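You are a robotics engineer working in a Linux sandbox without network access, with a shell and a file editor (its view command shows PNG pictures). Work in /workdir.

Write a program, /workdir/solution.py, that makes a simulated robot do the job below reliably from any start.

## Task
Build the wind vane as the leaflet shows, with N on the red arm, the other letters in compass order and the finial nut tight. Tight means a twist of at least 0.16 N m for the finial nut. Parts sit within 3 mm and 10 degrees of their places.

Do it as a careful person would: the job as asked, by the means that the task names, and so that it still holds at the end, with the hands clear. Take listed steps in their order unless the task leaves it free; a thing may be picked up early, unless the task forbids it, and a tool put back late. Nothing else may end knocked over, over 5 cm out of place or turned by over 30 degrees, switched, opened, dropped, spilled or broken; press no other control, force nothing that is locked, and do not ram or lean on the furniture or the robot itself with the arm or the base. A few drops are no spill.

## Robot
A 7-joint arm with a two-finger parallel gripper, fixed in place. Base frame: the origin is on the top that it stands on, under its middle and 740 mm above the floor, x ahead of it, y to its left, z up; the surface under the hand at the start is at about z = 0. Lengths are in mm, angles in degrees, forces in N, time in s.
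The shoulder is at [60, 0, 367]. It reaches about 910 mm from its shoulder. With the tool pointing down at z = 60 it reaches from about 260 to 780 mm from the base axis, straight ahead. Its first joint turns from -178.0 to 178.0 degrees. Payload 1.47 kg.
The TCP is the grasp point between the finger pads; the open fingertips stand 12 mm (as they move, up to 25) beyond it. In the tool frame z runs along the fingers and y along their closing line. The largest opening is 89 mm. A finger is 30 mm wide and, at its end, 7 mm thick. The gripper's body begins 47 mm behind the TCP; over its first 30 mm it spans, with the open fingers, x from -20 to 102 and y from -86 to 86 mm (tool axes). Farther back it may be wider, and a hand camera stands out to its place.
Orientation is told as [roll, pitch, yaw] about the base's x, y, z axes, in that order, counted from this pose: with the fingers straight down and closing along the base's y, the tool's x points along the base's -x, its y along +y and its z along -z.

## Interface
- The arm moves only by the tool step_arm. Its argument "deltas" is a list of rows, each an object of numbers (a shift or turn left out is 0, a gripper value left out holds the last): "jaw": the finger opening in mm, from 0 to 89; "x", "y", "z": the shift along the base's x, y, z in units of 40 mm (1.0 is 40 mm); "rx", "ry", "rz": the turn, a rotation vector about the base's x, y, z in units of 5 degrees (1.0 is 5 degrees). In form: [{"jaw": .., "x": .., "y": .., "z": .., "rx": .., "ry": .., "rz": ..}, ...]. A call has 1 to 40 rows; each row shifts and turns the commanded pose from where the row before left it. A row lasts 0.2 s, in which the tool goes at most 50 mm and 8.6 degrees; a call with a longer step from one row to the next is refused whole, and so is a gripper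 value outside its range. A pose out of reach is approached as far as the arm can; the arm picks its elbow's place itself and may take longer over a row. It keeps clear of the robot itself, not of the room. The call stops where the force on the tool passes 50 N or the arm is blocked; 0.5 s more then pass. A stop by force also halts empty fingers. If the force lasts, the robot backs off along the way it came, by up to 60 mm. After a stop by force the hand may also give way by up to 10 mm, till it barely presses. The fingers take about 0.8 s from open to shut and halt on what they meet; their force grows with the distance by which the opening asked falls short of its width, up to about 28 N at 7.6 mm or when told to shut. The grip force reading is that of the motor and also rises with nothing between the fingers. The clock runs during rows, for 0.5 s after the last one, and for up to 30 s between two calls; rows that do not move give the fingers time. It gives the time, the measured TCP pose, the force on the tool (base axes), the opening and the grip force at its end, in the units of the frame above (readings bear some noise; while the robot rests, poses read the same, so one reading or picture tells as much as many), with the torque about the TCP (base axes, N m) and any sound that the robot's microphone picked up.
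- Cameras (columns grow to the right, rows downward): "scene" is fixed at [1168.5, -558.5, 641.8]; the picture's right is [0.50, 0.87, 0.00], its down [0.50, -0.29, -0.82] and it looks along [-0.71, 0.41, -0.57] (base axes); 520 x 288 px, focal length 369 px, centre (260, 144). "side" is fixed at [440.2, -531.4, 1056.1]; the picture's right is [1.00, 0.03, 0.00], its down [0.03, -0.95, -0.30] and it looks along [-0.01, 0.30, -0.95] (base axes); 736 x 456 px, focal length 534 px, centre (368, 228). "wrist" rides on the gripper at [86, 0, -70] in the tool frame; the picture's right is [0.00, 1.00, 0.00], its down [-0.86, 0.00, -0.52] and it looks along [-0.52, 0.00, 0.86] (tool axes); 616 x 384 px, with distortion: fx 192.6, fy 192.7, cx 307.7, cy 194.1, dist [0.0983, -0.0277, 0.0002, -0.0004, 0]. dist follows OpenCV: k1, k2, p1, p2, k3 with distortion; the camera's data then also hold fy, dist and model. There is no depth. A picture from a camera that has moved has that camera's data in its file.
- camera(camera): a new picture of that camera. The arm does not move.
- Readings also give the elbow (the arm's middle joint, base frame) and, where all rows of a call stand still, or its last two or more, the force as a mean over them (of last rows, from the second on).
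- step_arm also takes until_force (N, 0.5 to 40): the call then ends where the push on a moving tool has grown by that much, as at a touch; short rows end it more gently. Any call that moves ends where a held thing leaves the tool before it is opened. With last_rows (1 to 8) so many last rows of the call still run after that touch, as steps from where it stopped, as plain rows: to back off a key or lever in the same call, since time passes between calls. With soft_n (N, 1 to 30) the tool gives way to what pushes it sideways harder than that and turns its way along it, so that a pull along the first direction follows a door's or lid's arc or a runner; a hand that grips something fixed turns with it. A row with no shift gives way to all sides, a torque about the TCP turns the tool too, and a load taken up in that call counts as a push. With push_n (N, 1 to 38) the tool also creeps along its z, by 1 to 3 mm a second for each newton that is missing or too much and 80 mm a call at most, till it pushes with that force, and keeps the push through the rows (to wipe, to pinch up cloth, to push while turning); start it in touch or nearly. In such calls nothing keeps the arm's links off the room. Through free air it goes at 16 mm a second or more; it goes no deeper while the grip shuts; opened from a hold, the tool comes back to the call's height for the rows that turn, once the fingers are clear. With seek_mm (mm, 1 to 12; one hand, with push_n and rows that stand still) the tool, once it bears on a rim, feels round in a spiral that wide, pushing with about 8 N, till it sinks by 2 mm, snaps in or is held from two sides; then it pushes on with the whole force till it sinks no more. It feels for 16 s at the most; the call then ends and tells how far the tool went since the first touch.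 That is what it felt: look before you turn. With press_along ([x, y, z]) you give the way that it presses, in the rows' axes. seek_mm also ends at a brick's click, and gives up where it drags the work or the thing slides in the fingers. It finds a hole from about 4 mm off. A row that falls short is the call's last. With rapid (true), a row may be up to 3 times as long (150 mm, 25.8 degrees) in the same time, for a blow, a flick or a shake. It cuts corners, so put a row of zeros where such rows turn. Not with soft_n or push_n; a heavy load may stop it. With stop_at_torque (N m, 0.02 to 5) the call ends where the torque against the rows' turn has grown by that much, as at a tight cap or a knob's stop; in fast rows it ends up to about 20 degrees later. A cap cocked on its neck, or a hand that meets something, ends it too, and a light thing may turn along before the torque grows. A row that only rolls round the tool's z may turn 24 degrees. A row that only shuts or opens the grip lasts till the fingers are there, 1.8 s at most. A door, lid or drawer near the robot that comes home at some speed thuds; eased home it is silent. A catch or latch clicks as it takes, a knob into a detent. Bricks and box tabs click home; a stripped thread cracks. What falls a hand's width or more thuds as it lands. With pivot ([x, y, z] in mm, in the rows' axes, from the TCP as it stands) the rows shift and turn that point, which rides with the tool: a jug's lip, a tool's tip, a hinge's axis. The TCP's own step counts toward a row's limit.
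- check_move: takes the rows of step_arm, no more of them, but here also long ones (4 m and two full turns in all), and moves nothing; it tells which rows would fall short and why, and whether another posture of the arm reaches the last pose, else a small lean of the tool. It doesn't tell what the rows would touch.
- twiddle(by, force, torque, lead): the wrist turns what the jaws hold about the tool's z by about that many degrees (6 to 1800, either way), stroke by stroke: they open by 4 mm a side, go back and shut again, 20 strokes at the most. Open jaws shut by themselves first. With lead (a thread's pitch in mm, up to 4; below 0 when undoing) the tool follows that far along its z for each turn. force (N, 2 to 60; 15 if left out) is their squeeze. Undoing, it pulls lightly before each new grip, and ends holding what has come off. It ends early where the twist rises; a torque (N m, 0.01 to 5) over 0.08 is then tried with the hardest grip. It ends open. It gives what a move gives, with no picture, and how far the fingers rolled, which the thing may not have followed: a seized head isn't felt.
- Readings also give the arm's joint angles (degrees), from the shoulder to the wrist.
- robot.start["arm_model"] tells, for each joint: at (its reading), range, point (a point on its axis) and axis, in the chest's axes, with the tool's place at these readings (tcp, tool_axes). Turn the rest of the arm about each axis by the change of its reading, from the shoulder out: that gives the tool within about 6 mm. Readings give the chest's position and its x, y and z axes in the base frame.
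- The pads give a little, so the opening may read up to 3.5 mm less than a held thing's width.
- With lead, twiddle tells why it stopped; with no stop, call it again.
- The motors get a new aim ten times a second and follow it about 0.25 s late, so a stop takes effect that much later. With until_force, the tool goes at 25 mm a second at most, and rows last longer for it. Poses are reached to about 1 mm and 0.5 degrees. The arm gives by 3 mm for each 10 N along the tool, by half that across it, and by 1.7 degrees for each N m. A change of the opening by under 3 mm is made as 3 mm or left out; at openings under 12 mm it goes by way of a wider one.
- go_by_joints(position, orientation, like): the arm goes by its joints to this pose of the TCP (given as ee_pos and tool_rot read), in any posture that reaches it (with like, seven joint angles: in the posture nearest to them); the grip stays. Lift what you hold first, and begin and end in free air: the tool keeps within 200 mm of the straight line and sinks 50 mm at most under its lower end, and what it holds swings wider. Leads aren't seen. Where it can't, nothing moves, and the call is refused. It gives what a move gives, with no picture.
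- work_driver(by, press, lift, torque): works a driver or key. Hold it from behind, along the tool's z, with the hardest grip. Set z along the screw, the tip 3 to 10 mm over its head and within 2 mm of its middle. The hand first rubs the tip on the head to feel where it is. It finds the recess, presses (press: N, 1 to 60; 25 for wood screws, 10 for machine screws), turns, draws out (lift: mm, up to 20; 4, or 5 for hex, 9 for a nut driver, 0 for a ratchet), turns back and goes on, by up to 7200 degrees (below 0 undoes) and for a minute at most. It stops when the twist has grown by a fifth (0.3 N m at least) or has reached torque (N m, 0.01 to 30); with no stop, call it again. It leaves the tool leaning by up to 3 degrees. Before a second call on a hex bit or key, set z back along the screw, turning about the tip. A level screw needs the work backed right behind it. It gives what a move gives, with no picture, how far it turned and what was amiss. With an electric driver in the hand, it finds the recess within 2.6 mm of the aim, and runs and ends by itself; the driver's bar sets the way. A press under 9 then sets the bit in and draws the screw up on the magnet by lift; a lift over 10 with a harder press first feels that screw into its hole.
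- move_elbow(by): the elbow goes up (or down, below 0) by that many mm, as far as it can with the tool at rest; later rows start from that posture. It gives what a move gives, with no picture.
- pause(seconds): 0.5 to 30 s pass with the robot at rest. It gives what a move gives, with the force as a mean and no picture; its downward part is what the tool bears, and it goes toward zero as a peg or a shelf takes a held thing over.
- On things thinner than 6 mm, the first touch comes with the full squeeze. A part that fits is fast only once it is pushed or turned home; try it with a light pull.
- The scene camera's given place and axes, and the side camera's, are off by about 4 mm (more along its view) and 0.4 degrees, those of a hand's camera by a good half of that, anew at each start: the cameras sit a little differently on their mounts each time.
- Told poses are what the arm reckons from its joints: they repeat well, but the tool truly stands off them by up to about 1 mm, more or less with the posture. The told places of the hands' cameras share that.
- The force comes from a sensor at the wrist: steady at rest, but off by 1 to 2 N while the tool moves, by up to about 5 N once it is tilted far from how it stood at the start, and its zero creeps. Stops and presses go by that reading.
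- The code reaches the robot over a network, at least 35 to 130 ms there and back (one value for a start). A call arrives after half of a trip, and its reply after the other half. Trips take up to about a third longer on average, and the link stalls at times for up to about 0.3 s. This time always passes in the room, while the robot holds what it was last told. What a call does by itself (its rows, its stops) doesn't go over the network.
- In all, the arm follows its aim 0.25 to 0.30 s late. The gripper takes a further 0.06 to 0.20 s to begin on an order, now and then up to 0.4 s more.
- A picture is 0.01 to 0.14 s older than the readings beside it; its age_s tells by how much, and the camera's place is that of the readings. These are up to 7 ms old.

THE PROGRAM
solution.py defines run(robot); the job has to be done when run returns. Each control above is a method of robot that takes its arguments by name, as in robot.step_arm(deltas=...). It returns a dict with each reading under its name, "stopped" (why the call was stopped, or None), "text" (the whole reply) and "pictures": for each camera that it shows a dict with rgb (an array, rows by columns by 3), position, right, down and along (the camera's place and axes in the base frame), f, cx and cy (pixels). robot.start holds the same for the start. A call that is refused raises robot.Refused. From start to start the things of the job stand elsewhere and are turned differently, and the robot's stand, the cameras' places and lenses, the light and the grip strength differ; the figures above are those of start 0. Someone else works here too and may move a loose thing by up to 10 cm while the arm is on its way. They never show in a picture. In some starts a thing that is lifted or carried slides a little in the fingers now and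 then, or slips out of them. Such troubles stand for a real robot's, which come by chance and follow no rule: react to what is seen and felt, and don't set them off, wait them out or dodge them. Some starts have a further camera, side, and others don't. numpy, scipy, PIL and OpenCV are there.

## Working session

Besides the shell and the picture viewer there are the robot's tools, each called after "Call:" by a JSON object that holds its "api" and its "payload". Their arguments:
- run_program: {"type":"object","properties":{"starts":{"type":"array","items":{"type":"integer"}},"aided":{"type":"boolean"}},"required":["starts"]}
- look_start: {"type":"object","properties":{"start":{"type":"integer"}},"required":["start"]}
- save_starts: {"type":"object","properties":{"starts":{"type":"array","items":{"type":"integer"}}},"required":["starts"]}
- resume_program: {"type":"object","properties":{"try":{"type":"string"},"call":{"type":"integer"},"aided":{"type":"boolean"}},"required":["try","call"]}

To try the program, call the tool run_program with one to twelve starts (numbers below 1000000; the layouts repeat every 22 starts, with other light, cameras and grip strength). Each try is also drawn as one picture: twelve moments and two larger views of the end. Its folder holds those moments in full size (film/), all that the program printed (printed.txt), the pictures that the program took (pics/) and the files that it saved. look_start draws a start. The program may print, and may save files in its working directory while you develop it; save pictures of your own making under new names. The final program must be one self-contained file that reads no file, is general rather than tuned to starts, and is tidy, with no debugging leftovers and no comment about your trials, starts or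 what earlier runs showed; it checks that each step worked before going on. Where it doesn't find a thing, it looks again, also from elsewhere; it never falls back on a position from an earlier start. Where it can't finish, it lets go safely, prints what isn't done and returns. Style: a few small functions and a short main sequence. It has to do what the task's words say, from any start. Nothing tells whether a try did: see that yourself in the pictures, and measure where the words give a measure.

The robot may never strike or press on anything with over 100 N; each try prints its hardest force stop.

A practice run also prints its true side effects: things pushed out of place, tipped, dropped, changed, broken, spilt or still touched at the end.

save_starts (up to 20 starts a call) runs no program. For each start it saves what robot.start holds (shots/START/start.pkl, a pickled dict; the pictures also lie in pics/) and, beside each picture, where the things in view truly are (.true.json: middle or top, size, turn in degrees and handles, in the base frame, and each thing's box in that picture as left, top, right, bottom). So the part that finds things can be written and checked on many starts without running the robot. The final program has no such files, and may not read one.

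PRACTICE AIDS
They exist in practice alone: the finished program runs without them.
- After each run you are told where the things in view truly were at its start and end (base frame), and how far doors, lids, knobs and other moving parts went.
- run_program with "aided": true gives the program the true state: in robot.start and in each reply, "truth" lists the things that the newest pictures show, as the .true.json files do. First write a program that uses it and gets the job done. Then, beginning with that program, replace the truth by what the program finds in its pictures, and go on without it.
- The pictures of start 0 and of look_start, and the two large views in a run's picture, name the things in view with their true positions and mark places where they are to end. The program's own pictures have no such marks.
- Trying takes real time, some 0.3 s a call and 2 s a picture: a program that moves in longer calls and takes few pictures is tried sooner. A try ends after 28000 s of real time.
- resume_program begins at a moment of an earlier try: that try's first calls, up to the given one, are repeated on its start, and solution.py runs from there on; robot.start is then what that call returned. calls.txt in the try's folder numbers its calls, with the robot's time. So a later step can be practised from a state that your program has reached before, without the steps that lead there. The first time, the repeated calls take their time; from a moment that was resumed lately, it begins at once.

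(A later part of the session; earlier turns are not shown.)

```bash
cd /workdir && cat src/00_head.py src/10_shapes.py src/20_reach.py
```

```text
"""Builds the wind vane of the leaflet.

Every thing on the bench has a model made of convex pieces, which is fitted to the hand
camera's pictures. Grasps and paths are planned against these models. Each part is looked at,
picked, looked at in the hand, felt onto its seat and looked at again. Lengths are in mm,
angles in degrees; a pose is a 4 x 4 matrix in the base frame.
"""
from collections import Counter, namedtuple
from contextlib import suppress
from functools import cache, cached_property
from itertools import islice, product

import cv2
import numpy as np
from scipy.sparse.csgraph import dijkstra
from scipy.spatial import ConvexHull, cKDTree
from scipy.spatial.transform import Rotation

X, Y, Z = np.eye(3)
inverse, norm = np.linalg.inv, np.linalg.norm
RANDOM = np.random.default_rng(1)


class Trouble(Exception):
    """A step did not work out."""


# ---------------------------------------------------------------- poses

def unit(v):
    return v / (norm(v, axis=-1, keepdims=True) + 1e-12)


def spin(axis, degrees):
    """Rotation matrices about the x, y or z axis (0, 1, 2)."""
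    angle = np.radians(degrees)
    i, j = (axis + 1) % 3, (axis + 2) % 3
    R = np.zeros(np.shape(angle) + (3, 3))
    R[..., axis, axis] = 1
    R[..., i, i] = R[..., j, j] = np.cos(angle)
    R[..., j, i], R[..., i, j] = np.sin(angle), -np.sin(angle)
    return R


def pose(at=(0, 0, 0), R=np.eye(3)):
    T = np.zeros(np.broadcast_shapes(np.shape(at)[:-1], R.shape[:-2]) + (4, 4))
    T[..., :3, :3], T[..., :3, 3], T[..., 3, 3] = R, at, 1
    return T


def yawed(degrees):
    return pose(R=spin(2, degrees))


def shifted(T, by):
    return pose(by) @ T


def backed(tool, by):
    return tool @ pose(-by * Z)


def apply(T, points):
    return points @ T[..., :3, :3].swapaxes(-1, -2) + T[..., None, :3, 3]


def turn_matrix(vector):
    return Rotation.from_rotvec(vector, degrees=True).as_matrix()


def turn_between(A, B):
    """The rotation vector, in base axes, that turns pose A into pose B."""
    return Rotation.from_matrix(B[..., :3, :3] @ A[..., :3, :3].swapaxes(-1, -2)).as_rotvec(degrees=True)


def gap(A, B):
    """Distance and angle between two poses."""
    return norm(A[..., :3, 3] - B[..., :3, 3], axis=-1), norm(turn_between(A, B), axis=-1)


def heading(v):
    return np.degrees(np.arctan2(v[1], v[0]))


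def between(A, B, step, turn):
    """Evenly spaced poses from A (left out) to B."""
    count = int(np.ceil(max(*np.divide(gap(A, B), (step, turn)), 1)))
    shift, vector = B[:3, 3] - A[:3, 3], turn_between(A, B)
    return [pose(A[:3, 3] + t * shift, turn_matrix(t * vector) @ A[:3, :3])
            for t in np.arange(1, count + 1) / count]


# ---------------------------------------------------------------- models of the things

def box(x, y, z):
    return np.array(list(product(x, y, z)), float)


def lathe(*rings, sides=32):
    """A round solid about z from (radius, height) rings."""
    angles = np.arange(sides) * 2 * np.pi / sides
    return np.array([(r * np.cos(a), r * np.sin(a), z) for r, z in rings for a in angles])


def plate(outline, thickness):
    """A flat piece with its outline in x and z."""
    return np.array([(x, y * thickness / 2, z) for x, z in outline for y in (-1, 1)])


def strokes(*lines):
    """The pen strokes of a letter, with its foot."""
    nib = lathe((3, 0), sides=10)[:, :2]
    return [box((-15, 15), (-9, 9), (0, 16))] + [
        plate(np.vstack([nib + a, nib + b]), 5) for line in lines for a, b in zip(line, line[1:])]


def skin(piece, spacing):
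    """Points all over the surface of a convex piece."""
    points = []
    for corners in piece[ConvexHull(piece, qhull_options='QJ').simplices]:
        sides = norm(np.roll(corners, 1, 0) - np.roll(corners, 2, 0), axis=1)
        a, b, c = corners[np.argsort(sides)]
        u, v = np.meshgrid(*[np.linspace(0, 1, int(1.5 * s / spacing) + 2) for s in (sides.max(), sides.min())])
        points.append(a + u.reshape(-1, 1) * (b - a + v.reshape(-1, 1) * (c - b)))
    return thinned(np.vstack(points), spacing)


def thinned(points, spacing):
    return points[np.unique(np.round(points / spacing) @ [1, 1e3, 1e6], return_index=True)[1]]


PEG_RADIUS, TAB_RADIUS, ARM_TOP, MAST_FOOT, MAST_TOP = 18, 105, 14, 50, 146
PEG_ANGLES = (30, 150, 270)
TABS = {'N': (0, 1), 'E': (1, 0), 'W': (-1, 0), 'S': (0, -1)}
S_LINE = [(9.8 * np.cos(a), 7.8 + 7.9 * np.sin(a)) for a in np.radians(np.linspace(25, 245, 7))]
S_LINE = np.vstack([S_LINE, np.negative(S_LINE)[::-1]]) + (0, 34.5)
PEG = np.vstack([box((-3, 3), (-3, 3), (8, 17.5)), box((-2.1, 2.1), (-2.1, 2.1), [19.5])])
CUP = lathe((17.9, -1.5), *[(17.9 * np.cos(a), 17.9 * np.sin(a)) for a in np.radians([0, 15, 30, 45, 60, 75, 88])], sides=24)
SHEET = np.vstack([box((-210, 210), (-97, -96), [1]), box((-210, 210), (54, 55), [265])])
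PIECES = {
    'N': strokes([(-11, 18), (-11, 51), (11, 18), (11, 51)]),
    'E': strokes([(10, 51), (-9, 51), (-9, 18), (10, 18)], [(-9, 34.5), (6, 34.5)]),
    'S': strokes(S_LINE),
    'W': strokes([(-15.6, 51), (-8, 18), (0, 44.3), (8, 18), (15.6, 51)]),
    'bearing': [lathe((12.9, 0.3), (12.9, 9.7)),
                *[lathe((r, -0.3 * i), (r, 10 + 0.3 * i)) for i, r in enumerate((9.8, 6.7, 4.3))]],
    'hub': [lathe((27.1, 0), (27.1, 8)), lathe((7.5, 8), (7.5, 22)), lathe((4.3, -0.3), (4.3, 22.3)),
            *[(PEG + PEG_RADIUS * X) @ spin(2, a).T for a in PEG_ANGLES]],
    'scoop': [box((-7.8, 7.8), (-7.6, 7.6), (0, 14)), box((-3.3, 3.3), (-3.3, 3.3), (-0.3, 14.3)),
              box((7, 38), (-2.7, 1.8), (5.1, 12.7)), CUP @ spin(0, -90).T + (51.7, -5.8, 18.9)],
    'cover': [lathe((27.2, 0), (27.2, 4.5), (11, 8)), lathe((9.6, 8), (9.6, 30)), lathe((4.5, 29), (4.5, 30.3))],
    'vane': [lathe((9.7, 0), (9.7, 22)), box((-42, 67), (-1.9, 1.9), (9.3, 14.3)),
             lathe((10.2, 67), (0.5, 103), sides=16) @ spin(1, 90).T + 11 * Z,
             plate([(-34, 12.6), (-46, 4.4), (-63, 1.4), (-87, 5.8), (-105, 12.3), (-105, 19.7),
                    (-90.5, 27), (-60.5, 32), (-44.5, 25)], 2.6),
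             plate([(-90.5, 27), (-85.3, 36), (-66, 41), (-60.5, 32)], 2.6),
             plate([(-105, 12.3), (-121, 3.8), (-116, 18.5), (-105, 19.7)], 2.6),
             plate([(-105, 12.3), (-116, 18.5), (-121.5, 34), (-105, 19.7)], 2.6)],
    'nut': [lathe((14.1, 4), (14.1, 14)), lathe((8.5, 0), (8.5, 4)), lathe((11.3, 14), (0.5, 28.6))],
    'cross': [box((-123, 123), (-15.5, 15.5), (0, 13.5)), box((-15.5, 15.5), (-123, 123), (0, 13.5)),
              lathe((43.4, 0), (43.4, 16)), lathe((15.2, 16), (11, MAST_FOOT)),
              lathe((4, MAST_FOOT), (4, MAST_TOP), sides=12),
              *[box((-6.4, 6.4), (-2.4, 2.4), (13, 25.4)) + np.multiply((*way, 0), TAB_RADIUS)
                for way in TABS.values()]],
    'board': [box((-55, 55), (-90, 90), (0, 12)),
              *[piece + y * Y for y in (-60, 0, 60)
                for piece in (box((-38, -32), (-3, 3), (12, 20)), box((-14, -6), (-12, 12), (12, 17)))]],
    'rest': [box((-100, 100), (-20, 20), (0, 12)), lathe((3.5, 12), (3.5, 24), sides=8) + 10 * X],
    'leaflet': [SHEET],
    'easel': [SHEET, box((-210, 210), (-97, 100), (0, 3)),
              np.vstack([box((-170, 170), (-95, 100), [0]), box((-170, 170), (55, 62), [265])])],
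    'stand': [box((-148, 143), (-138, 223), (62, 108)), lathe((115, 0), (115, 70)),
              lathe((75, 100), (75, 420)) + (60, 0, 0), lathe((50, 100), (50, 900)) + (-110, 175, 0)],
    'walls': [box((-680, 680), (480, 485), (0, 170)), box((-700, -695), (-500, 500), (0, 900))],
}


def kind(name):
    return name.split()[0]


def without(things, *names):
    return {name: T for name, T in things.items() if name not in names}


@cache
def surface(name):
    size = np.ptp(np.vstack(PIECES[kind(name)]), axis=0)
    return np.vstack([skin(piece, np.clip(np.median(size) / 45, 2, 12)) for piece in PIECES[kind(name)]])


# ---------------------------------------------------------------- the robot's shape and reach

SHOULDER = np.array([60, 0, 367.])
UPPER, FORE, HAND = np.array([(52.5, 0, 293), (-77.5, 0, 342.5), (-76, 0, 246.8)])
JOINT_MIN = np.array([-168, -100, -168, 36, -168, -75, -168])
JOINT_MAX = np.array([168, 100, 168, 174, 168, 135, 168])
LEAST_WRIST, MOST_SWIVEL = -5, 60
DOWN = np.diag([-1., 1, -1])


def frames(q):
    """The poses of the seven joints in the postures q; the last is the tool's."""
    R, at, found = np.eye(3), SHOULDER, []
    for i, link in enumerate((0 * Z, 0 * Z, 0 * Z, UPPER, FORE, 0 * Z, HAND)):
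        at = at + R @ link
        R = R @ spin(2 - i % 2, q[..., i] + 180 * (i == 6))
        found.append(pose(at, R))
    return np.stack(found, -3)


def warp(q, offsets):
    """What turns a pose that is reckoned from the joint readings q into the true one."""
    return frames(q + offsets)[6] @ inverse(frames(np.array(q))[6])


def postures(tool):
    """Postures that reach a pose, for many angles of the last joint."""
    q7 = np.arange(JOINT_MIN[6], JOINT_MAX[6], 3.)
    R6 = tool[:3, :3] @ spin(2, 180 - q7)
    span = tool[:3, 3] - R6 @ HAND - SHOULDER
    bend = ((span ** 2).sum(1) - UPPER @ UPPER - FORE @ FORE) / (2 * norm(UPPER) * norm(FORE))
    q4 = np.degrees(np.arccos(np.clip(bend, -1, 1)) + np.arccos(unit(UPPER) @ unit(FORE)))
    sin, _, cos = unit(spin(1, -q4) @ UPPER + FORE).T[..., None]
    u, y6 = unit(span), R6[:, :, 1]
    rise = (u * y6).sum(1, keepdims=True)
    across = unit(y6 - u * rise)
    share = -cos / sin * rise / np.sqrt(np.maximum(1 - rise ** 2, 1e-9))
    found = []
    for side, flip in product((1, -1), (1, -1)):
        aside = side * np.sqrt(np.clip(1 - share ** 2, 0, 1)) * np.cross(u, across)
        z4 = cos * u + sin * (share * across + aside)
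        x4 = (u - cos * z4) / sin
        R4 = np.stack([x4, np.cross(z4, x4), z4], -1)
        R3, W = R4 @ spin(1, -q4), R4.swapaxes(1, 2) @ R6
        q1, q3 = np.arctan2(flip * R3[:, 1, 2], flip * R3[:, 0, 2]), np.arctan2(flip * R3[:, 2, 1], -flip * R3[:, 2, 0])
        q5, q6 = np.arctan2(-W[:, 0, 1], W[:, 1, 1]), np.arctan2(-W[:, 2, 0], W[:, 2, 2])
        q2 = flip * np.arccos(np.clip(R3[:, 2, 2], -1, 1))
        q = np.column_stack([*np.degrees([q1, q2, q3]), q4, *np.degrees([q5, q6]), q7])
        found.append(q[(abs(bend) < 1) & (abs(share[:, 0]) < 1)])
    found = np.vstack(found)
    return found[slack(found) > 0]


def slack(q):
    """How far a posture is within those that the robot surely takes as asked: elbow up, wrist not flipped."""
    elbow, wrist = np.moveaxis(frames(q)[..., 3:5, :3, 3] - SHOULDER, -2, 0)
    swivel = np.degrees(np.arccos((unit(np.cross(wrist, elbow)) * unit(np.cross(wrist, Z))).sum(-1)))
    return np.min([play(q), q[..., 5] - LEAST_WRIST, MOST_SWIVEL - swivel], 0)


def play(q):
    """How far the joints are from their limits."""
    return np.minimum(q - JOINT_MIN, JOINT_MAX - q).min(-1)


def in_reach(tools):
    x, y, z = np.einsum('...i,...ij->j...', SHOULDER - tools[..., :3, 3], tools[..., :3, :3])
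    return np.hypot(np.hypot(x, y) + HAND[0], z + HAND[2]) < 640


def track(q, goal):
    """The postures that q turn into when the tool goes to a goal nearby with the least motion."""
    for _ in range(3):
        F = frames(q)
        axes = np.stack([F[:, i, :3, 2 - i % 2] for i in range(7)], 1)
        J = np.dstack([np.cross(axes, F[:, 6:, :3, 3] - F[:, :, :3, 3]), 300 * axes])
        miss = np.hstack([goal[..., :3, 3] - F[:, 6, :3, 3], 300 * np.radians(turn_between(F[:, 6], goal))])
        q = q + np.degrees(J @ np.linalg.solve(J.swapaxes(1, 2) @ J + 25 * np.eye(6), miss[..., None]))[..., 0]
    return q


def tip(opening):
    """How far the fingertips stand beyond the TCP."""
    return np.sqrt(55 ** 2 - (opening / 2 - 9) ** 2) - 29.6


def balls(x, y, z, radius):
    return np.array([(*at, radius) for at in product(x, y, z)], float)


CAMERA = balls([90], [0], [-83], 30)
BODY = np.vstack([
    balls((-16, 16), range(-32, 33, 8), [-49], 6), balls((-4, 4), (-32, -16, 0, 16, 32), [-65], 20),
    balls([0], (-16, 16), (-105, -130, -155, -180), 42),
    balls([-44], [0], (-100, -115), 22), CAMERA, balls([60], [0], [-108], 22)])
LINKS = {2: np.vstack([balls([0], [0], [190], 68), balls([52], (-35, 35), [293], 70)]),
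         3: np.vstack([balls([-77], [0], (40, 90, 140), 58), balls([-30], [-65], (0, 40, 80), 58)]),
         4: np.vstack([balls([0], [0], (-165, -125, -40, 0), 54), balls([0], [-55], (-110, -70, -30, 5), 52)]),
         6: balls([0], [0], (-215, -250, -280), 52)}


@cache
def hand_balls(opening):
    """The hand as balls in the tool's frame: rows of x, y, z and radius."""
    side, end, both = opening / 2, tip(opening), np.array([-1, 1])
    return np.vstack([
        BODY, balls(np.linspace(-12.5, 12.5, 6), both * (side + 3.5), end - 3.5 - 5 * np.arange(8), 3.5),
        balls((-3, 3), both * (side + 6.5), end - 17.5 - 7 * np.arange(5), 6.5),
        balls([0], both * (side + 20), [end - 56], 15), balls([0], both * (0.7 * side + 41), (end - 68, end - 85), 15)])


def load_balls(name, held):
    points = thinned(apply(held, surface(name)), 7)
    return np.column_stack([points, np.full(len(points), 2)])


def lowest(poses, shape):
    return (poses[..., 2, :3] @ shape[:, :3].T - shape[:, 3]).min(-1) + poses[..., 2, 3]


class Space:
    """The free room among some things, above a floor."""

    def __init__(self, things, floor=0):
        self.tree = cKDTree(np.vstack([apply(T, surface(name)) for name, T in things.items()]))
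        self.floor = floor

    def room(self, poses, shape):
        """The gap round a shape of balls, for each of its poses; it is told up to 20 mm."""
        gaps = np.full(poses.shape[:-2], 20.)
        for group in filter(len, (shape[shape[:, 3] < 10], shape[shape[:, 3] >= 10])):
            centres = apply(poses, group[:, :3])
            near = self.tree.query(centres, distance_upper_bound=group[:, 3].max() + 20)[0]
            gaps = np.minimum(gaps, (np.minimum(near, centres[..., 2] - self.floor) - group[:, 3]).min(-1))
        return gaps

    def arm_room(self, q):
        F = frames(q)
        upper_arm = apply(F[..., 2, :, :], LINKS[2][:, :3])[..., None, :]
        body = apply(F[..., 6, :, :], BODY[::3, :3])[..., None, :, :]
        return np.min([norm(upper_arm - body, axis=-1).min((-1, -2)) - 140,
                       *[self.room(F[..., i, :, :], shape) for i, shape in LINKS.items()]], 0)

    def ways(self, *path):
        """The postures from which the arm can follow a path, and how awkward each one is."""
        first = q = postures(path[0])
        ease = slack(q)
        for A, B in zip(path, path[1:] + path[-1:]):
            for goal in between(A, B, 30, 10) if len(q) else ():
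                q = track(q, goal)
                ease = np.where(gap(frames(q)[:, 6], goal)[0] < 0.5, np.minimum(ease, play(q)), 0)
            good = (ease > 0) & (self.arm_room(q) > 10)
            first, q, ease = first[good], q[good], ease[good]
        good = self.arm_room(first) > 10
        first, ease = first[good], ease[good]
        return first, 6 * np.maximum(20 - ease, 0) + 1.5 * np.maximum(abs(first[:, 1]) - 70, 0)


def joint_steps(a, b, degrees):
    """Evenly spaced postures from a (left out) to b."""
    count = int((abs(b - a) * (1, 1, 1, 1, 0.7, 0.7, 0.5)).max() / degrees) + 1
    return np.linspace(a, b, count + 1)[1:]


def route(space, shape, start, goals, awkward, floor):
    """Postures that lead from start to one of the goals by free, straight moves of the joints."""
    if not len(goals):
        raise Trouble('out of reach')
    weights, ends = np.array([1.2, 1.5, 1, 1, 0.7, 0.7, 0.4]), frames(np.array([start, goals[0]]))[:, 6]

    def room(q):
        """Away from both ends the hand also keeps above the floor, under which things may have been moved."""
        tools = frames(q)[:, 6]
        funnel = lowest(ends, shape) - 25 + 0.6 * norm(tools[:, None, :2, 3] - ends[:, :2, 3], axis=-1)
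        return np.min([space.arm_room(q), space.room(tools, shape), lowest(tools, shape) - funnel.min(1).clip(max=floor)], 0)

    def free(a, b, widening):
        """A move may begin or end in a narrow place, but has to keep clear in between."""
        steps = joint_steps(nodes[a], nodes[b], 1.2)
        gone = widening * np.arange(len(steps))
        needed = np.minimum(margin[a] + gone, margin[b] + gone[::-1]).clip(max=12)
        return all((room(steps[::stride]) > needed[::stride]).all() for stride in (-6, 1))

    best = np.argsort(norm((goals - start) * weights, axis=1) + awkward)[:36:3]
    layers = [np.vstack([start, goals[best]])]
    for _ in range(5):
        layers.append(track(layers[-1], shifted(frames(layers[-1])[:, 6], 45 * Z)))
    mixed = layers[3][0] + RANDOM.random((200, 1)) * (RANDOM.choice(layers[3][1:], 200) - layers[3][0])
    vias = np.vstack([*layers[1:], track(layers[0], backed(frames(layers[0])[:, 6], 45)), RANDOM.normal(mixed, 20),
                      RANDOM.normal(start, 10, (60, 7)), RANDOM.normal(RANDOM.choice(layers[0][1:], 60), 10)])
    nodes = np.vstack([layers[0], vias[(play(vias) > -3) & (room(vias) > 16)]])
    margin, risk = room(nodes) - 2, 15 * np.maximum(-slack(nodes), 0)
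    for widening in (0.6, 0):
        lengths, checked = norm((nodes[:, None] - nodes) * weights, axis=2) + 20 + risk, set()
        for _ in range(300):
            far, before = dijkstra(lengths, indices=0, return_predecessors=True)
            path = [1 + np.argmin(far[1:1 + len(best)] + awkward[best])]
            if np.isinf(far[path[0]]):
                break
            while path[0]:
                path.insert(0, before[path[0]])
            moves = set(zip(path, path[1:])) - checked
            if not moves:
                return nodes[path]
            checked |= moves
            for a, b in moves:
                lengths[a, b] *= 1 + max(-slack(joint_steps(nodes[a], nodes[b], 10)).min(), 0) / 10
                if not free(a, b, widening):
                    lengths[a, b] = 0
                    lengths[a] *= 1.1
                    lengths[:, b] *= 1.1
    raise Trouble('no free way for the arm')
```

```bash
cd /workdir && cat src/30_grips.py src/35_seats.py src/40_arm.py src/45_viewpoints.py
```

```text
# ---------------------------------------------------------------- ways to hold and to move a part

# tool: its pose in the frame of the held part; aim: the same before the jaws have squared the part up.
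Hold = namedtuple('Hold', 'tool aim width opening cost')
# place: where the part is let go; end: the pose that it then settles into.
Plan = namedtuple('Plan', 'hold place end')


def round_sites(height, width, depths, cost=0):
    return [(height * Z, spin(2, a) @ Y, width, depths, cost) for a in range(0, 180, 15)]


def letter_sites(width):
    return [(34 * Z, Y, 5, (14, 9, 4), 0), (10 * Z, Y, 18, (6, 4), 10), (10 * Z, X, 30, (6, 4), 15),
            *[((0, y, 14), X, 30, (3, 1.5), 35) for y in (-5.3, 5.3)],
            *[(46 * Z, X, width, (8,), 40)] * (width > 0)]


# Where a part can be pinched: middle, closing line, width, how deep the pads go (best first), cost.
SITES = {
    'N': letter_sites(28), 'E': letter_sites(25), 'W': letter_sites(0), 'S': letter_sites(25),
    'bearing': round_sites(5.2, 26, (3.5,)),
    'hub': round_sites(5.2, 54, (3.5,)),
    'scoop': [(7 * Z, Y, 15, (5, 3.5), 0), (7 * Z, Z, 14, (5, 3.5), 0), ((21, 0, 9), Z, 7.6, (4,), 20),
              *[((51.7, y, 18.9), spin(1, a) @ X, 35.6, depths, cost + abs(a)) for a in (-60, -30, 0, 12, 24, 60, 90)
                for y, depths, cost in ((-5.5, (7, 5.5, 4), 5), (-2.5, (3,), 65))]],
    'cover': round_sites(19, 19, (8, 5)) + round_sites(2, 54, (7, 3.5), 30),
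    'vane': [(12 * Z, Y, 20, (8, 4), 0), (17.5 * Z, Y, 20, (4,), 25), (11 * Z, Z, 22, (6, 4), 20), (20 * Z, X, 20, (3.5,), 50)],
    'nut': round_sites(9, 28, (6, 4)) + round_sites(11, 28, (3,), 30),
}
FIRM, HOVER = 62, 45


@cache
def holds(part):
    """All holds of a kind of part in which only the pads touch it, as arrays."""
    own, found = Space({part: pose()}, -np.inf), []
    for middle, across, width, depths, cost in SITES[part]:
        ahead = unit(np.cross(across, np.cross(across, Z + 1e-6 * X)))
        for sign, side, depth in product((1, -1), (0, -6, 6, -10, 10, -12.5, 12.5), depths):
            axes = np.column_stack([np.cross(sign * across, ahead), sign * across, ahead])
            tools = pose(middle, axes @ spin(1, np.arange(0, 360, 10))) @ pose((side, 0, depth - tip(width)))
            tools = tools[own.room(tools, hand_balls(width + 3)) > 1]
            found += [(T, T, width, width + 12, cost + abs(side) + 2 * (depths[0] - depth)) for T in tools]
    return Hold(*map(np.array, zip(*found)))


def some(options, rows):
    return Hold(*[column[rows] for column in options])


def with_skewed(part, lying):
    """The holds of a part, and those that come at a thin place askew, so that the jaws turn it."""
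    options = [holds(part)]
    thin = some(options[0], options[0].width < 10)
    pinch = (thin.tool @ pose(18 * Z))[:, :3, 3]
    for turn in (-36, -18, 18, 36):
        aims = pose(pinch, turn_matrix(turn * lying[2, :3])) @ shifted(thin.tool, -pinch)
        skewed = thin._replace(aim=aims, opening=thin.opening + 24, cost=thin.cost + 40 + abs(turn))
        options.append(some(skewed, Space({part: pose()}, -np.inf).room(aims, hand_balls(40)) > 2))
    return Hold(*map(np.concatenate, zip(*options)))


def lean(tools):
    return np.degrees(np.arccos(np.clip(-tools[..., 2, 2], -1, 1)))


def pose_cost(tools, width):
    """Low for a tool that stands steeply, with level pads and its camera above; endless out of reach or in the bench."""
    x, y, z, height = np.moveaxis(tools[..., 2, :], -1, 0)
    tips = height + (tip(width) - 3.5) * z - 12.5 * abs(x) - (width / 2 + 3.5) * abs(y) - 3.5
    cost = lean(tools) ** 2 / 120 + 25 * abs(y) + 30 * np.maximum(-x, 0)
    return np.where(in_reach(tools) & (lean(tools) < 72) & (tips > 1) & (lowest(tools, CAMERA) > 5), cost, np.inf)


def squeeze_cost(space, tools, options):
    """Low for holds with room for the hand, both open and shut; endless for those without."""
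    cost = np.full(len(tools), np.inf)
    for width, opening in set(zip(options.width, options.opening)):
        rows = np.flatnonzero((options.width == width) & (options.opening == opening))
        for shape, least in ((BODY, 5), (hand_balls(width), 1), (hand_balls(opening), 1)):
            room = space.room(tools[rows], shape)
            rows, room = rows[room > least], room[room > least]
        cost[rows] = 5 * np.maximum(5 - room, 0)
    return cost


def passable(space, hold, path):
    """Whether the open hand and the arm can follow a path."""
    swept = np.array([tool for A, B in zip(path, path[1:]) for tool in between(A, B, 10, 10)])
    return space.room(swept, hand_balls(hold.opening)).min() > 1 and len(space.ways(*path)[0]) > 0


def on_top(name, T):
    """A part's pose for planning: raised where it seems to reach into the bench."""
    return shifted(T, max(-0.6 - apply(T, surface(name))[:, 2].min(), 0) * Z)


def pick_path(space, name, hold, lying):
    """The way to a hold and on with the part: straight up, or else back from under something. None without one."""
    tool, load = lying @ hold.aim, load_balls(name, inverse(hold.aim))
    lifted = shifted(tool, 14 * Z)
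    ends = sorted([shifted(tool, HOVER * Z), backed(lifted, HOVER)],
                  key=lambda end: -min(space.room(np.array(between(lifted, end, 8, 8)), load).min(), 0))
    paths = [(backed(tool, HOVER), tool, lifted, end) for end in ends]
    return next((path for path in paths if passable(space, hold, path)), None)


def place_path(tool, drop):
    return shifted(tool, drop * Z), tool, backed(tool, HOVER)


def usable(space, options, lying):
    """The holds that the hand has room for where the part lies."""
    options = some(options, np.isfinite(pose_cost(lying @ options.aim, options.width)))
    tools = lying @ options.aim
    options = options._replace(cost=options.cost + pose_cost(tools, options.width) + squeeze_cost(space, tools, options))
    return some(options, np.isfinite(options.cost))


def plans(things, name, options, drop, places, ends, extra=0):
    """Plans that the arm can manage, one for each end and the best first. A part not among the things is in hand."""
    space, lying = Space(without(things, name)), on_top(name, things[name]) if name in things else None
    options = options if lying is None else usable(space, options, lying)
    pickable = cache(lambda row: lying is None or pick_path(space, name, some(options, row), lying))
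    cost = options.cost[:, None] + extra + np.array([pose_cost(place @ options.tool, options.width) for place in places]).T
    for _ in range(8):
        rows, spots = np.nonzero(np.isfinite(cost))
        best = np.argsort(cost[rows, spots])[:1500]
        rows, spots = rows[best], spots[best]
        tools = places[spots] @ options.tool[rows]
        total, cost[rows, spots] = cost[rows, spots] + squeeze_cost(space, tools, some(options, rows)), np.inf
        while np.isfinite(total).any():
            i = total.argmin()
            hold, spot = some(options, rows[i]), spots[i]
            alike = np.less(np.transpose(gap(hold.aim, options.aim)), (7, 5)).all(1)
            if not pickable(rows[i]):
                cost[alike] = total[alike[rows]] = np.inf
            elif not passable(space, hold, place_path(tools[i], drop)):
                cost[alike, spot] = total[alike[rows] & (spots == spot)] = np.inf
            else:
                yield Plan(hold, places[spot], ends[spot])
                same = (ends == ends[spot]).all((1, 2))
                cost[:, same] = total[same[spots]] = np.inf


# ---------------------------------------------------------------- where the parts go

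STEPS = ['N', 'E', 'W', 'S', 'bearing', 'hub', 'scoop 1', 'scoop 2', 'scoop 3', 'cover', 'vane', 'nut']
HEIGHTS = {'bearing': 50, 'hub': 60, 'cover': 82, 'vane': 112, 'nut': 134}
TURNS = {**dict.fromkeys('NES', [0]), 'W': [0, 180], 'hub': [0, 120, 240], 'vane': [0]}
TILTS = {'bearing': [45], 'hub': [40, 60], 'cover': [40, 60], 'nut': [20]}
SIDES = {'cover': 125, 'nut': 90}
THREAD, FORK, NUT_TORQUE, NUT_LEAD = 12, 13, 0.21, 1.5
# A part may slide down in the fingers by SAG, so it is carried to a LOFT above its place.
CLEAR, SAG, LOFT = 10, 25, 35
BENCH = (-500, 540), (-240, 390)


def carrier(name):
    return 'hub' if kind(name) == 'scoop' else 'cross'


def seats(things, name):
    """The poses in which a part may end, as the leaflet shows it."""
    if kind(name) == 'scoop':
        pegs = things['hub'] @ yawed(PEG_ANGLES) @ pose((PEG_RADIUS, 0, 8))
        others = np.array(list(without(things, name).values()))
        return np.array([peg for peg in pegs if gap(peg, others)[0].min() > 10])
    at = (*np.multiply(TABS[name], TAB_RADIUS), ARM_TOP) if name in TABS else HEIGHTS[name] * Z
    return things['cross'] @ pose(at, spin(2, TURNS.get(name, range(0, 360, 30))))


def sits(things, name):
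    """Whether a part stands on its seat; the hub and what it carries may have turned about the mast."""
    T = inverse(things['cross']) @ things[name]
    if name in TABS:
        return np.less(gap(things[name], seats(things, name)), [[3], [10]]).all(0).any()
    place = (PEG_RADIUS, HEIGHTS['hub'] + 8) if carrier(name) == 'hub' else (0, HEIGHTS[name])
    return norm(np.subtract((norm(T[:2, 3]), T[2, 3]), place)) < 3 and T[2, 2] > np.cos(np.radians(10))


def on_mast(things, name):
    T = inverse(things['cross']) @ things[name]
    return norm(T[:2, 3]) < 4 and T[2, 2] > np.cos(np.radians(15))


def distance(T, name, U, other):
    return cKDTree(apply(T, surface(name))).query(apply(U, surface(other)))[0].min()


def entry(name):
    """How far above its seat a part first meets its tab, its peg or the mast."""
    return MAST_TOP - HEIGHTS[name] if name in HEIGHTS else 11.5


def direct_plan(things, name):
    """A plan that takes a part from where it lies onto its seat; bearing and nut only need starting."""
    options, places, drop = holds(kind(name)), seats(things, name), entry(name)
    options = some(options, options.cost < FIRM)
    if name in ('bearing', 'nut'):
        places, drop = shifted(places, (drop - 3) * Z), 3
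    if name == 'nut':
        options = some(options, (options.tool[:, 2, 2] < -0.999) & (norm(options.tool[:, :2, 3], axis=1) < 0.1))
    return next(plans(things, name, options, drop + LOFT, places, places), None)


def free_spots(things, name, near):
    """A few clear places on the bench within easy reach."""
    spots = patch(things['cross'], (-480, 480), (-170, 190), 20).reshape(-1, 3)
    room = Space(without(things, name)).tree.query(spots)[0] - min(bounds(name)[1], 90)
    cost = abs(norm(spots, axis=1) - 500) + 6 * np.maximum(60 - room, 0) + 0.2 * norm(spots - near, axis=1)
    cost[norm(spots - things['cross'][:3, 3], axis=1) < 170] = np.inf
    chosen = []
    for _ in range(3):
        chosen.append(spots[cost.argmin()])
        cost[norm(spots - chosen[-1], axis=1) < 120] = np.inf
    return chosen


def attitudes(part):
    """Ways to right a part on the bench: the turn and the height in which it is let go, and their cost."""
    if part == 'scoop':
        turns = [(spin(0, -roll) @ spin(2, pitch), abs(roll - 90) + abs(pitch))
                 for roll, pitch in [*product([90], (0, 40, -40, 65, -65)), *product((45, 135, 0), [0])]]
    else:
        turns = [(np.eye(3), 0)] + [(spin(0, tilt) @ spin(2, a), 20 + tilt)
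                                    for tilt in TILTS.get(part, ()) for a in range(0, 360, 30)]
    return [(R, height, cost + 8 * height) for height in (0, 6) for R, cost in turns]


def bench_plans(things, name, options, lying, count):
    """Plans that set a part down within easy reach: so many that right it, that lay it on its side, that leave it as it lies."""
    def laid(R, height):
        return pose(height * Z - (*(R @ bounds(name)[0])[:2], (surface(name) @ R[2]).min()), R)

    spots = np.vstack([pose(spot, spin(2, range(0, 360, 30))) for spot in free_spots(things, name, lying[:3, 3])])
    on_side = [(spin(0, SIDES[name]) @ spin(2, a), 0, 0) for a in range(0, 360, 60) if name in SIDES and lying[2, 2] < -0.65]
    for ways in filter(None, (attitudes(kind(name)), on_side, [(lying[:3, :3], 0, 0)])):
        places = spots[:, None] @ [laid(R, height) for R, height, _ in ways]
        costs = [cost for _, _, cost in ways] + RANDOM.uniform(0, 15, (len(spots), 1))
        ends = np.repeat(places[:, 0], len(ways), 0)
        yield from islice(plans(things, name, options, LOFT, places.reshape(-1, 4, 4), ends, costs.ravel()), count)


def staging_plan(things, name, onward=direct_plan):
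    """A plan that sets a part down so that onward, if given, finds a plan from there."""
    options, count = with_skewed(kind(name), things[name]), 14 if onward is direct_plan else 5
    for plan in bench_plans(things, name, options, things[name], count):
        if not onward or onward({**things, name: plan.end}, name):
            return plan


def parking_plan(things, name, hold, lying):
    """A plan that sets the held part down."""
    return next(bench_plans(things, name, Hold(*map(np.array, zip(hold))), lying, 1), None)


# ---------------------------------------------------------------- driving the arm

def told_pose(reply):
    return pose(reply['ee_pos'], Rotation.from_euler('xyz', reply['tool_rot'], degrees=True).as_matrix() @ DOWN)


class Arm:
    """The arm with its newest readings, which are corrected by the offsets of its joints."""

    def __init__(self, robot):
        self.robot, self.offsets = robot, np.zeros(7)
        self.note(robot.start)

    def note(self, reply):
        """Takes the readings of a reply and tells why its call was stopped, if it was."""
        self.tool = warp(reply['joint angles'], self.offsets) @ told_pose(reply)
        self.joints = reply['joint angles'] + self.offsets
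        self.opening, self.force = reply['gripper_width'], np.array(reply['wrist_force'])
        self.reply = reply
        return reply['stopped']

    def rows(self, goal, step):
        count = min(len(between(self.tool, goal, step, 6)), 40)
        change = np.r_[(goal - self.tool)[:3, 3] / 40, turn_between(self.tool, goal) / 5] / count
        return [dict(zip(('x', 'y', 'z', 'rx', 'ry', 'rz'), change.tolist()))] * count

    def move(self, goal, step=20, **options):
        """Goes straight to a pose."""
        return self.note(self.robot.step_arm(deltas=self.rows(goal, step), **options))

    def nudge(self, *shifts):
        """Shifts the aim a little, step by step, and rests, so that the force reads true."""
        rows = [dict(zip('xyz', np.divide(shift, 40).tolist())) for shift in shifts]
        return self.note(self.robot.step_arm(deltas=rows + [{}, {}]))

    def rest(self):
        """The force that the sensor reads at rest."""
        self.nudge()
        return self.force

    def circle(self, radius):
        angles = np.linspace(0, 2 * np.pi, 11)
        ring = radius * np.column_stack([np.cos(angles), np.sin(angles), 0 * angles])
        return self.nudge(*np.diff([0 * Z, *ring, 0 * Z], axis=0))

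    def jaws(self, opening):
        return self.note(self.robot.step_arm(deltas=[{'jaw': float(min(opening, 89))}]))

    def empty(self):
        return self.opening < 2

    def holds(self, hold):
        return abs(self.opening - hold.width) < min(4, hold.width / 2)

    def hop(self, q):
        """Goes by the joints to a posture nearby, and tells whether the robot took that posture."""
        goal = frames(q - self.offsets)[6]
        angles = Rotation.from_matrix(goal[:3, :3] @ DOWN).as_euler('xyz', degrees=True)
        if stop := self.note(self.robot.go_by_joints(position=goal[:3, 3].tolist(), orientation=angles.tolist(),
                                                     like=(q - self.offsets).tolist())):
            raise Trouble(stop)
        return abs(self.joints - q).max() < 15

    def travel(self, space, shape, *path, floor=50):
        """Goes round everything to the start of a path, in a posture that can follow it."""
        for stride in (45, 35, 25, 20, 15, 10):
            nodes = route(space, shape, self.joints, *space.ways(*path), floor)
            with suppress(self.robot.Refused):
                if all(self.hop(q) for a, b in zip(nodes, nodes[1:]) for q in joint_steps(a, b, stride)):
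                    return
        raise Trouble('the robot refuses every way')


def viewpoints(space, arm, mount, target, way, distance, floor):
    """Tool poses from which the hand camera sees a target from about that way and distance, the best first."""
    count = 3000
    ways = unit(unit(way) + RANDOM.normal(0, 0.9, (count, 3)) * RANDOM.random((count, 1)))
    farther = 1 + 0.9 * RANDOM.random(count) ** 2
    right = unit(np.cross(ways, RANDOM.normal(size=(count, 3))))
    axes = np.stack([right, np.cross(right, ways), -ways], -1) @ spin(0, RANDOM.uniform(-22, -4, count))
    eyes = target + ways * distance * farther[:, None]
    tools = pose(eyes, axes) @ inverse(mount)
    cost = np.degrees(np.arccos(ways @ unit(way))) + 70 * (farther - 1) + lean(tools) ** 2 / 150
    cost += 0.06 * gap(tools, arm.tool)[1]
    hand = hand_balls(round(arm.opening))
    rows = np.flatnonzero(in_reach(tools) & (ways[:, 2] > 0.3) & (lowest(tools, hand) > floor + 15))
    rows = rows[np.argsort(cost[rows])[:600]]
    rows = rows[space.room(tools[rows], hand) > 15]
    sight = np.linspace(eyes[rows], target + 50 * ways[rows], 16)
    rows = rows[space.tree.query(sight, distance_upper_bound=8)[0].min(0) > 7]
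    found = []
    for i in rows:
        q, awkward = space.ways(tools[i])
        if len(q):
            found.append((cost[i] + 0.08 * (norm(q - arm.joints, axis=1) + awkward).min(), i))
        if len(found) == 6:
            break
    return [tools[i] for _, i in sorted(found)]
```

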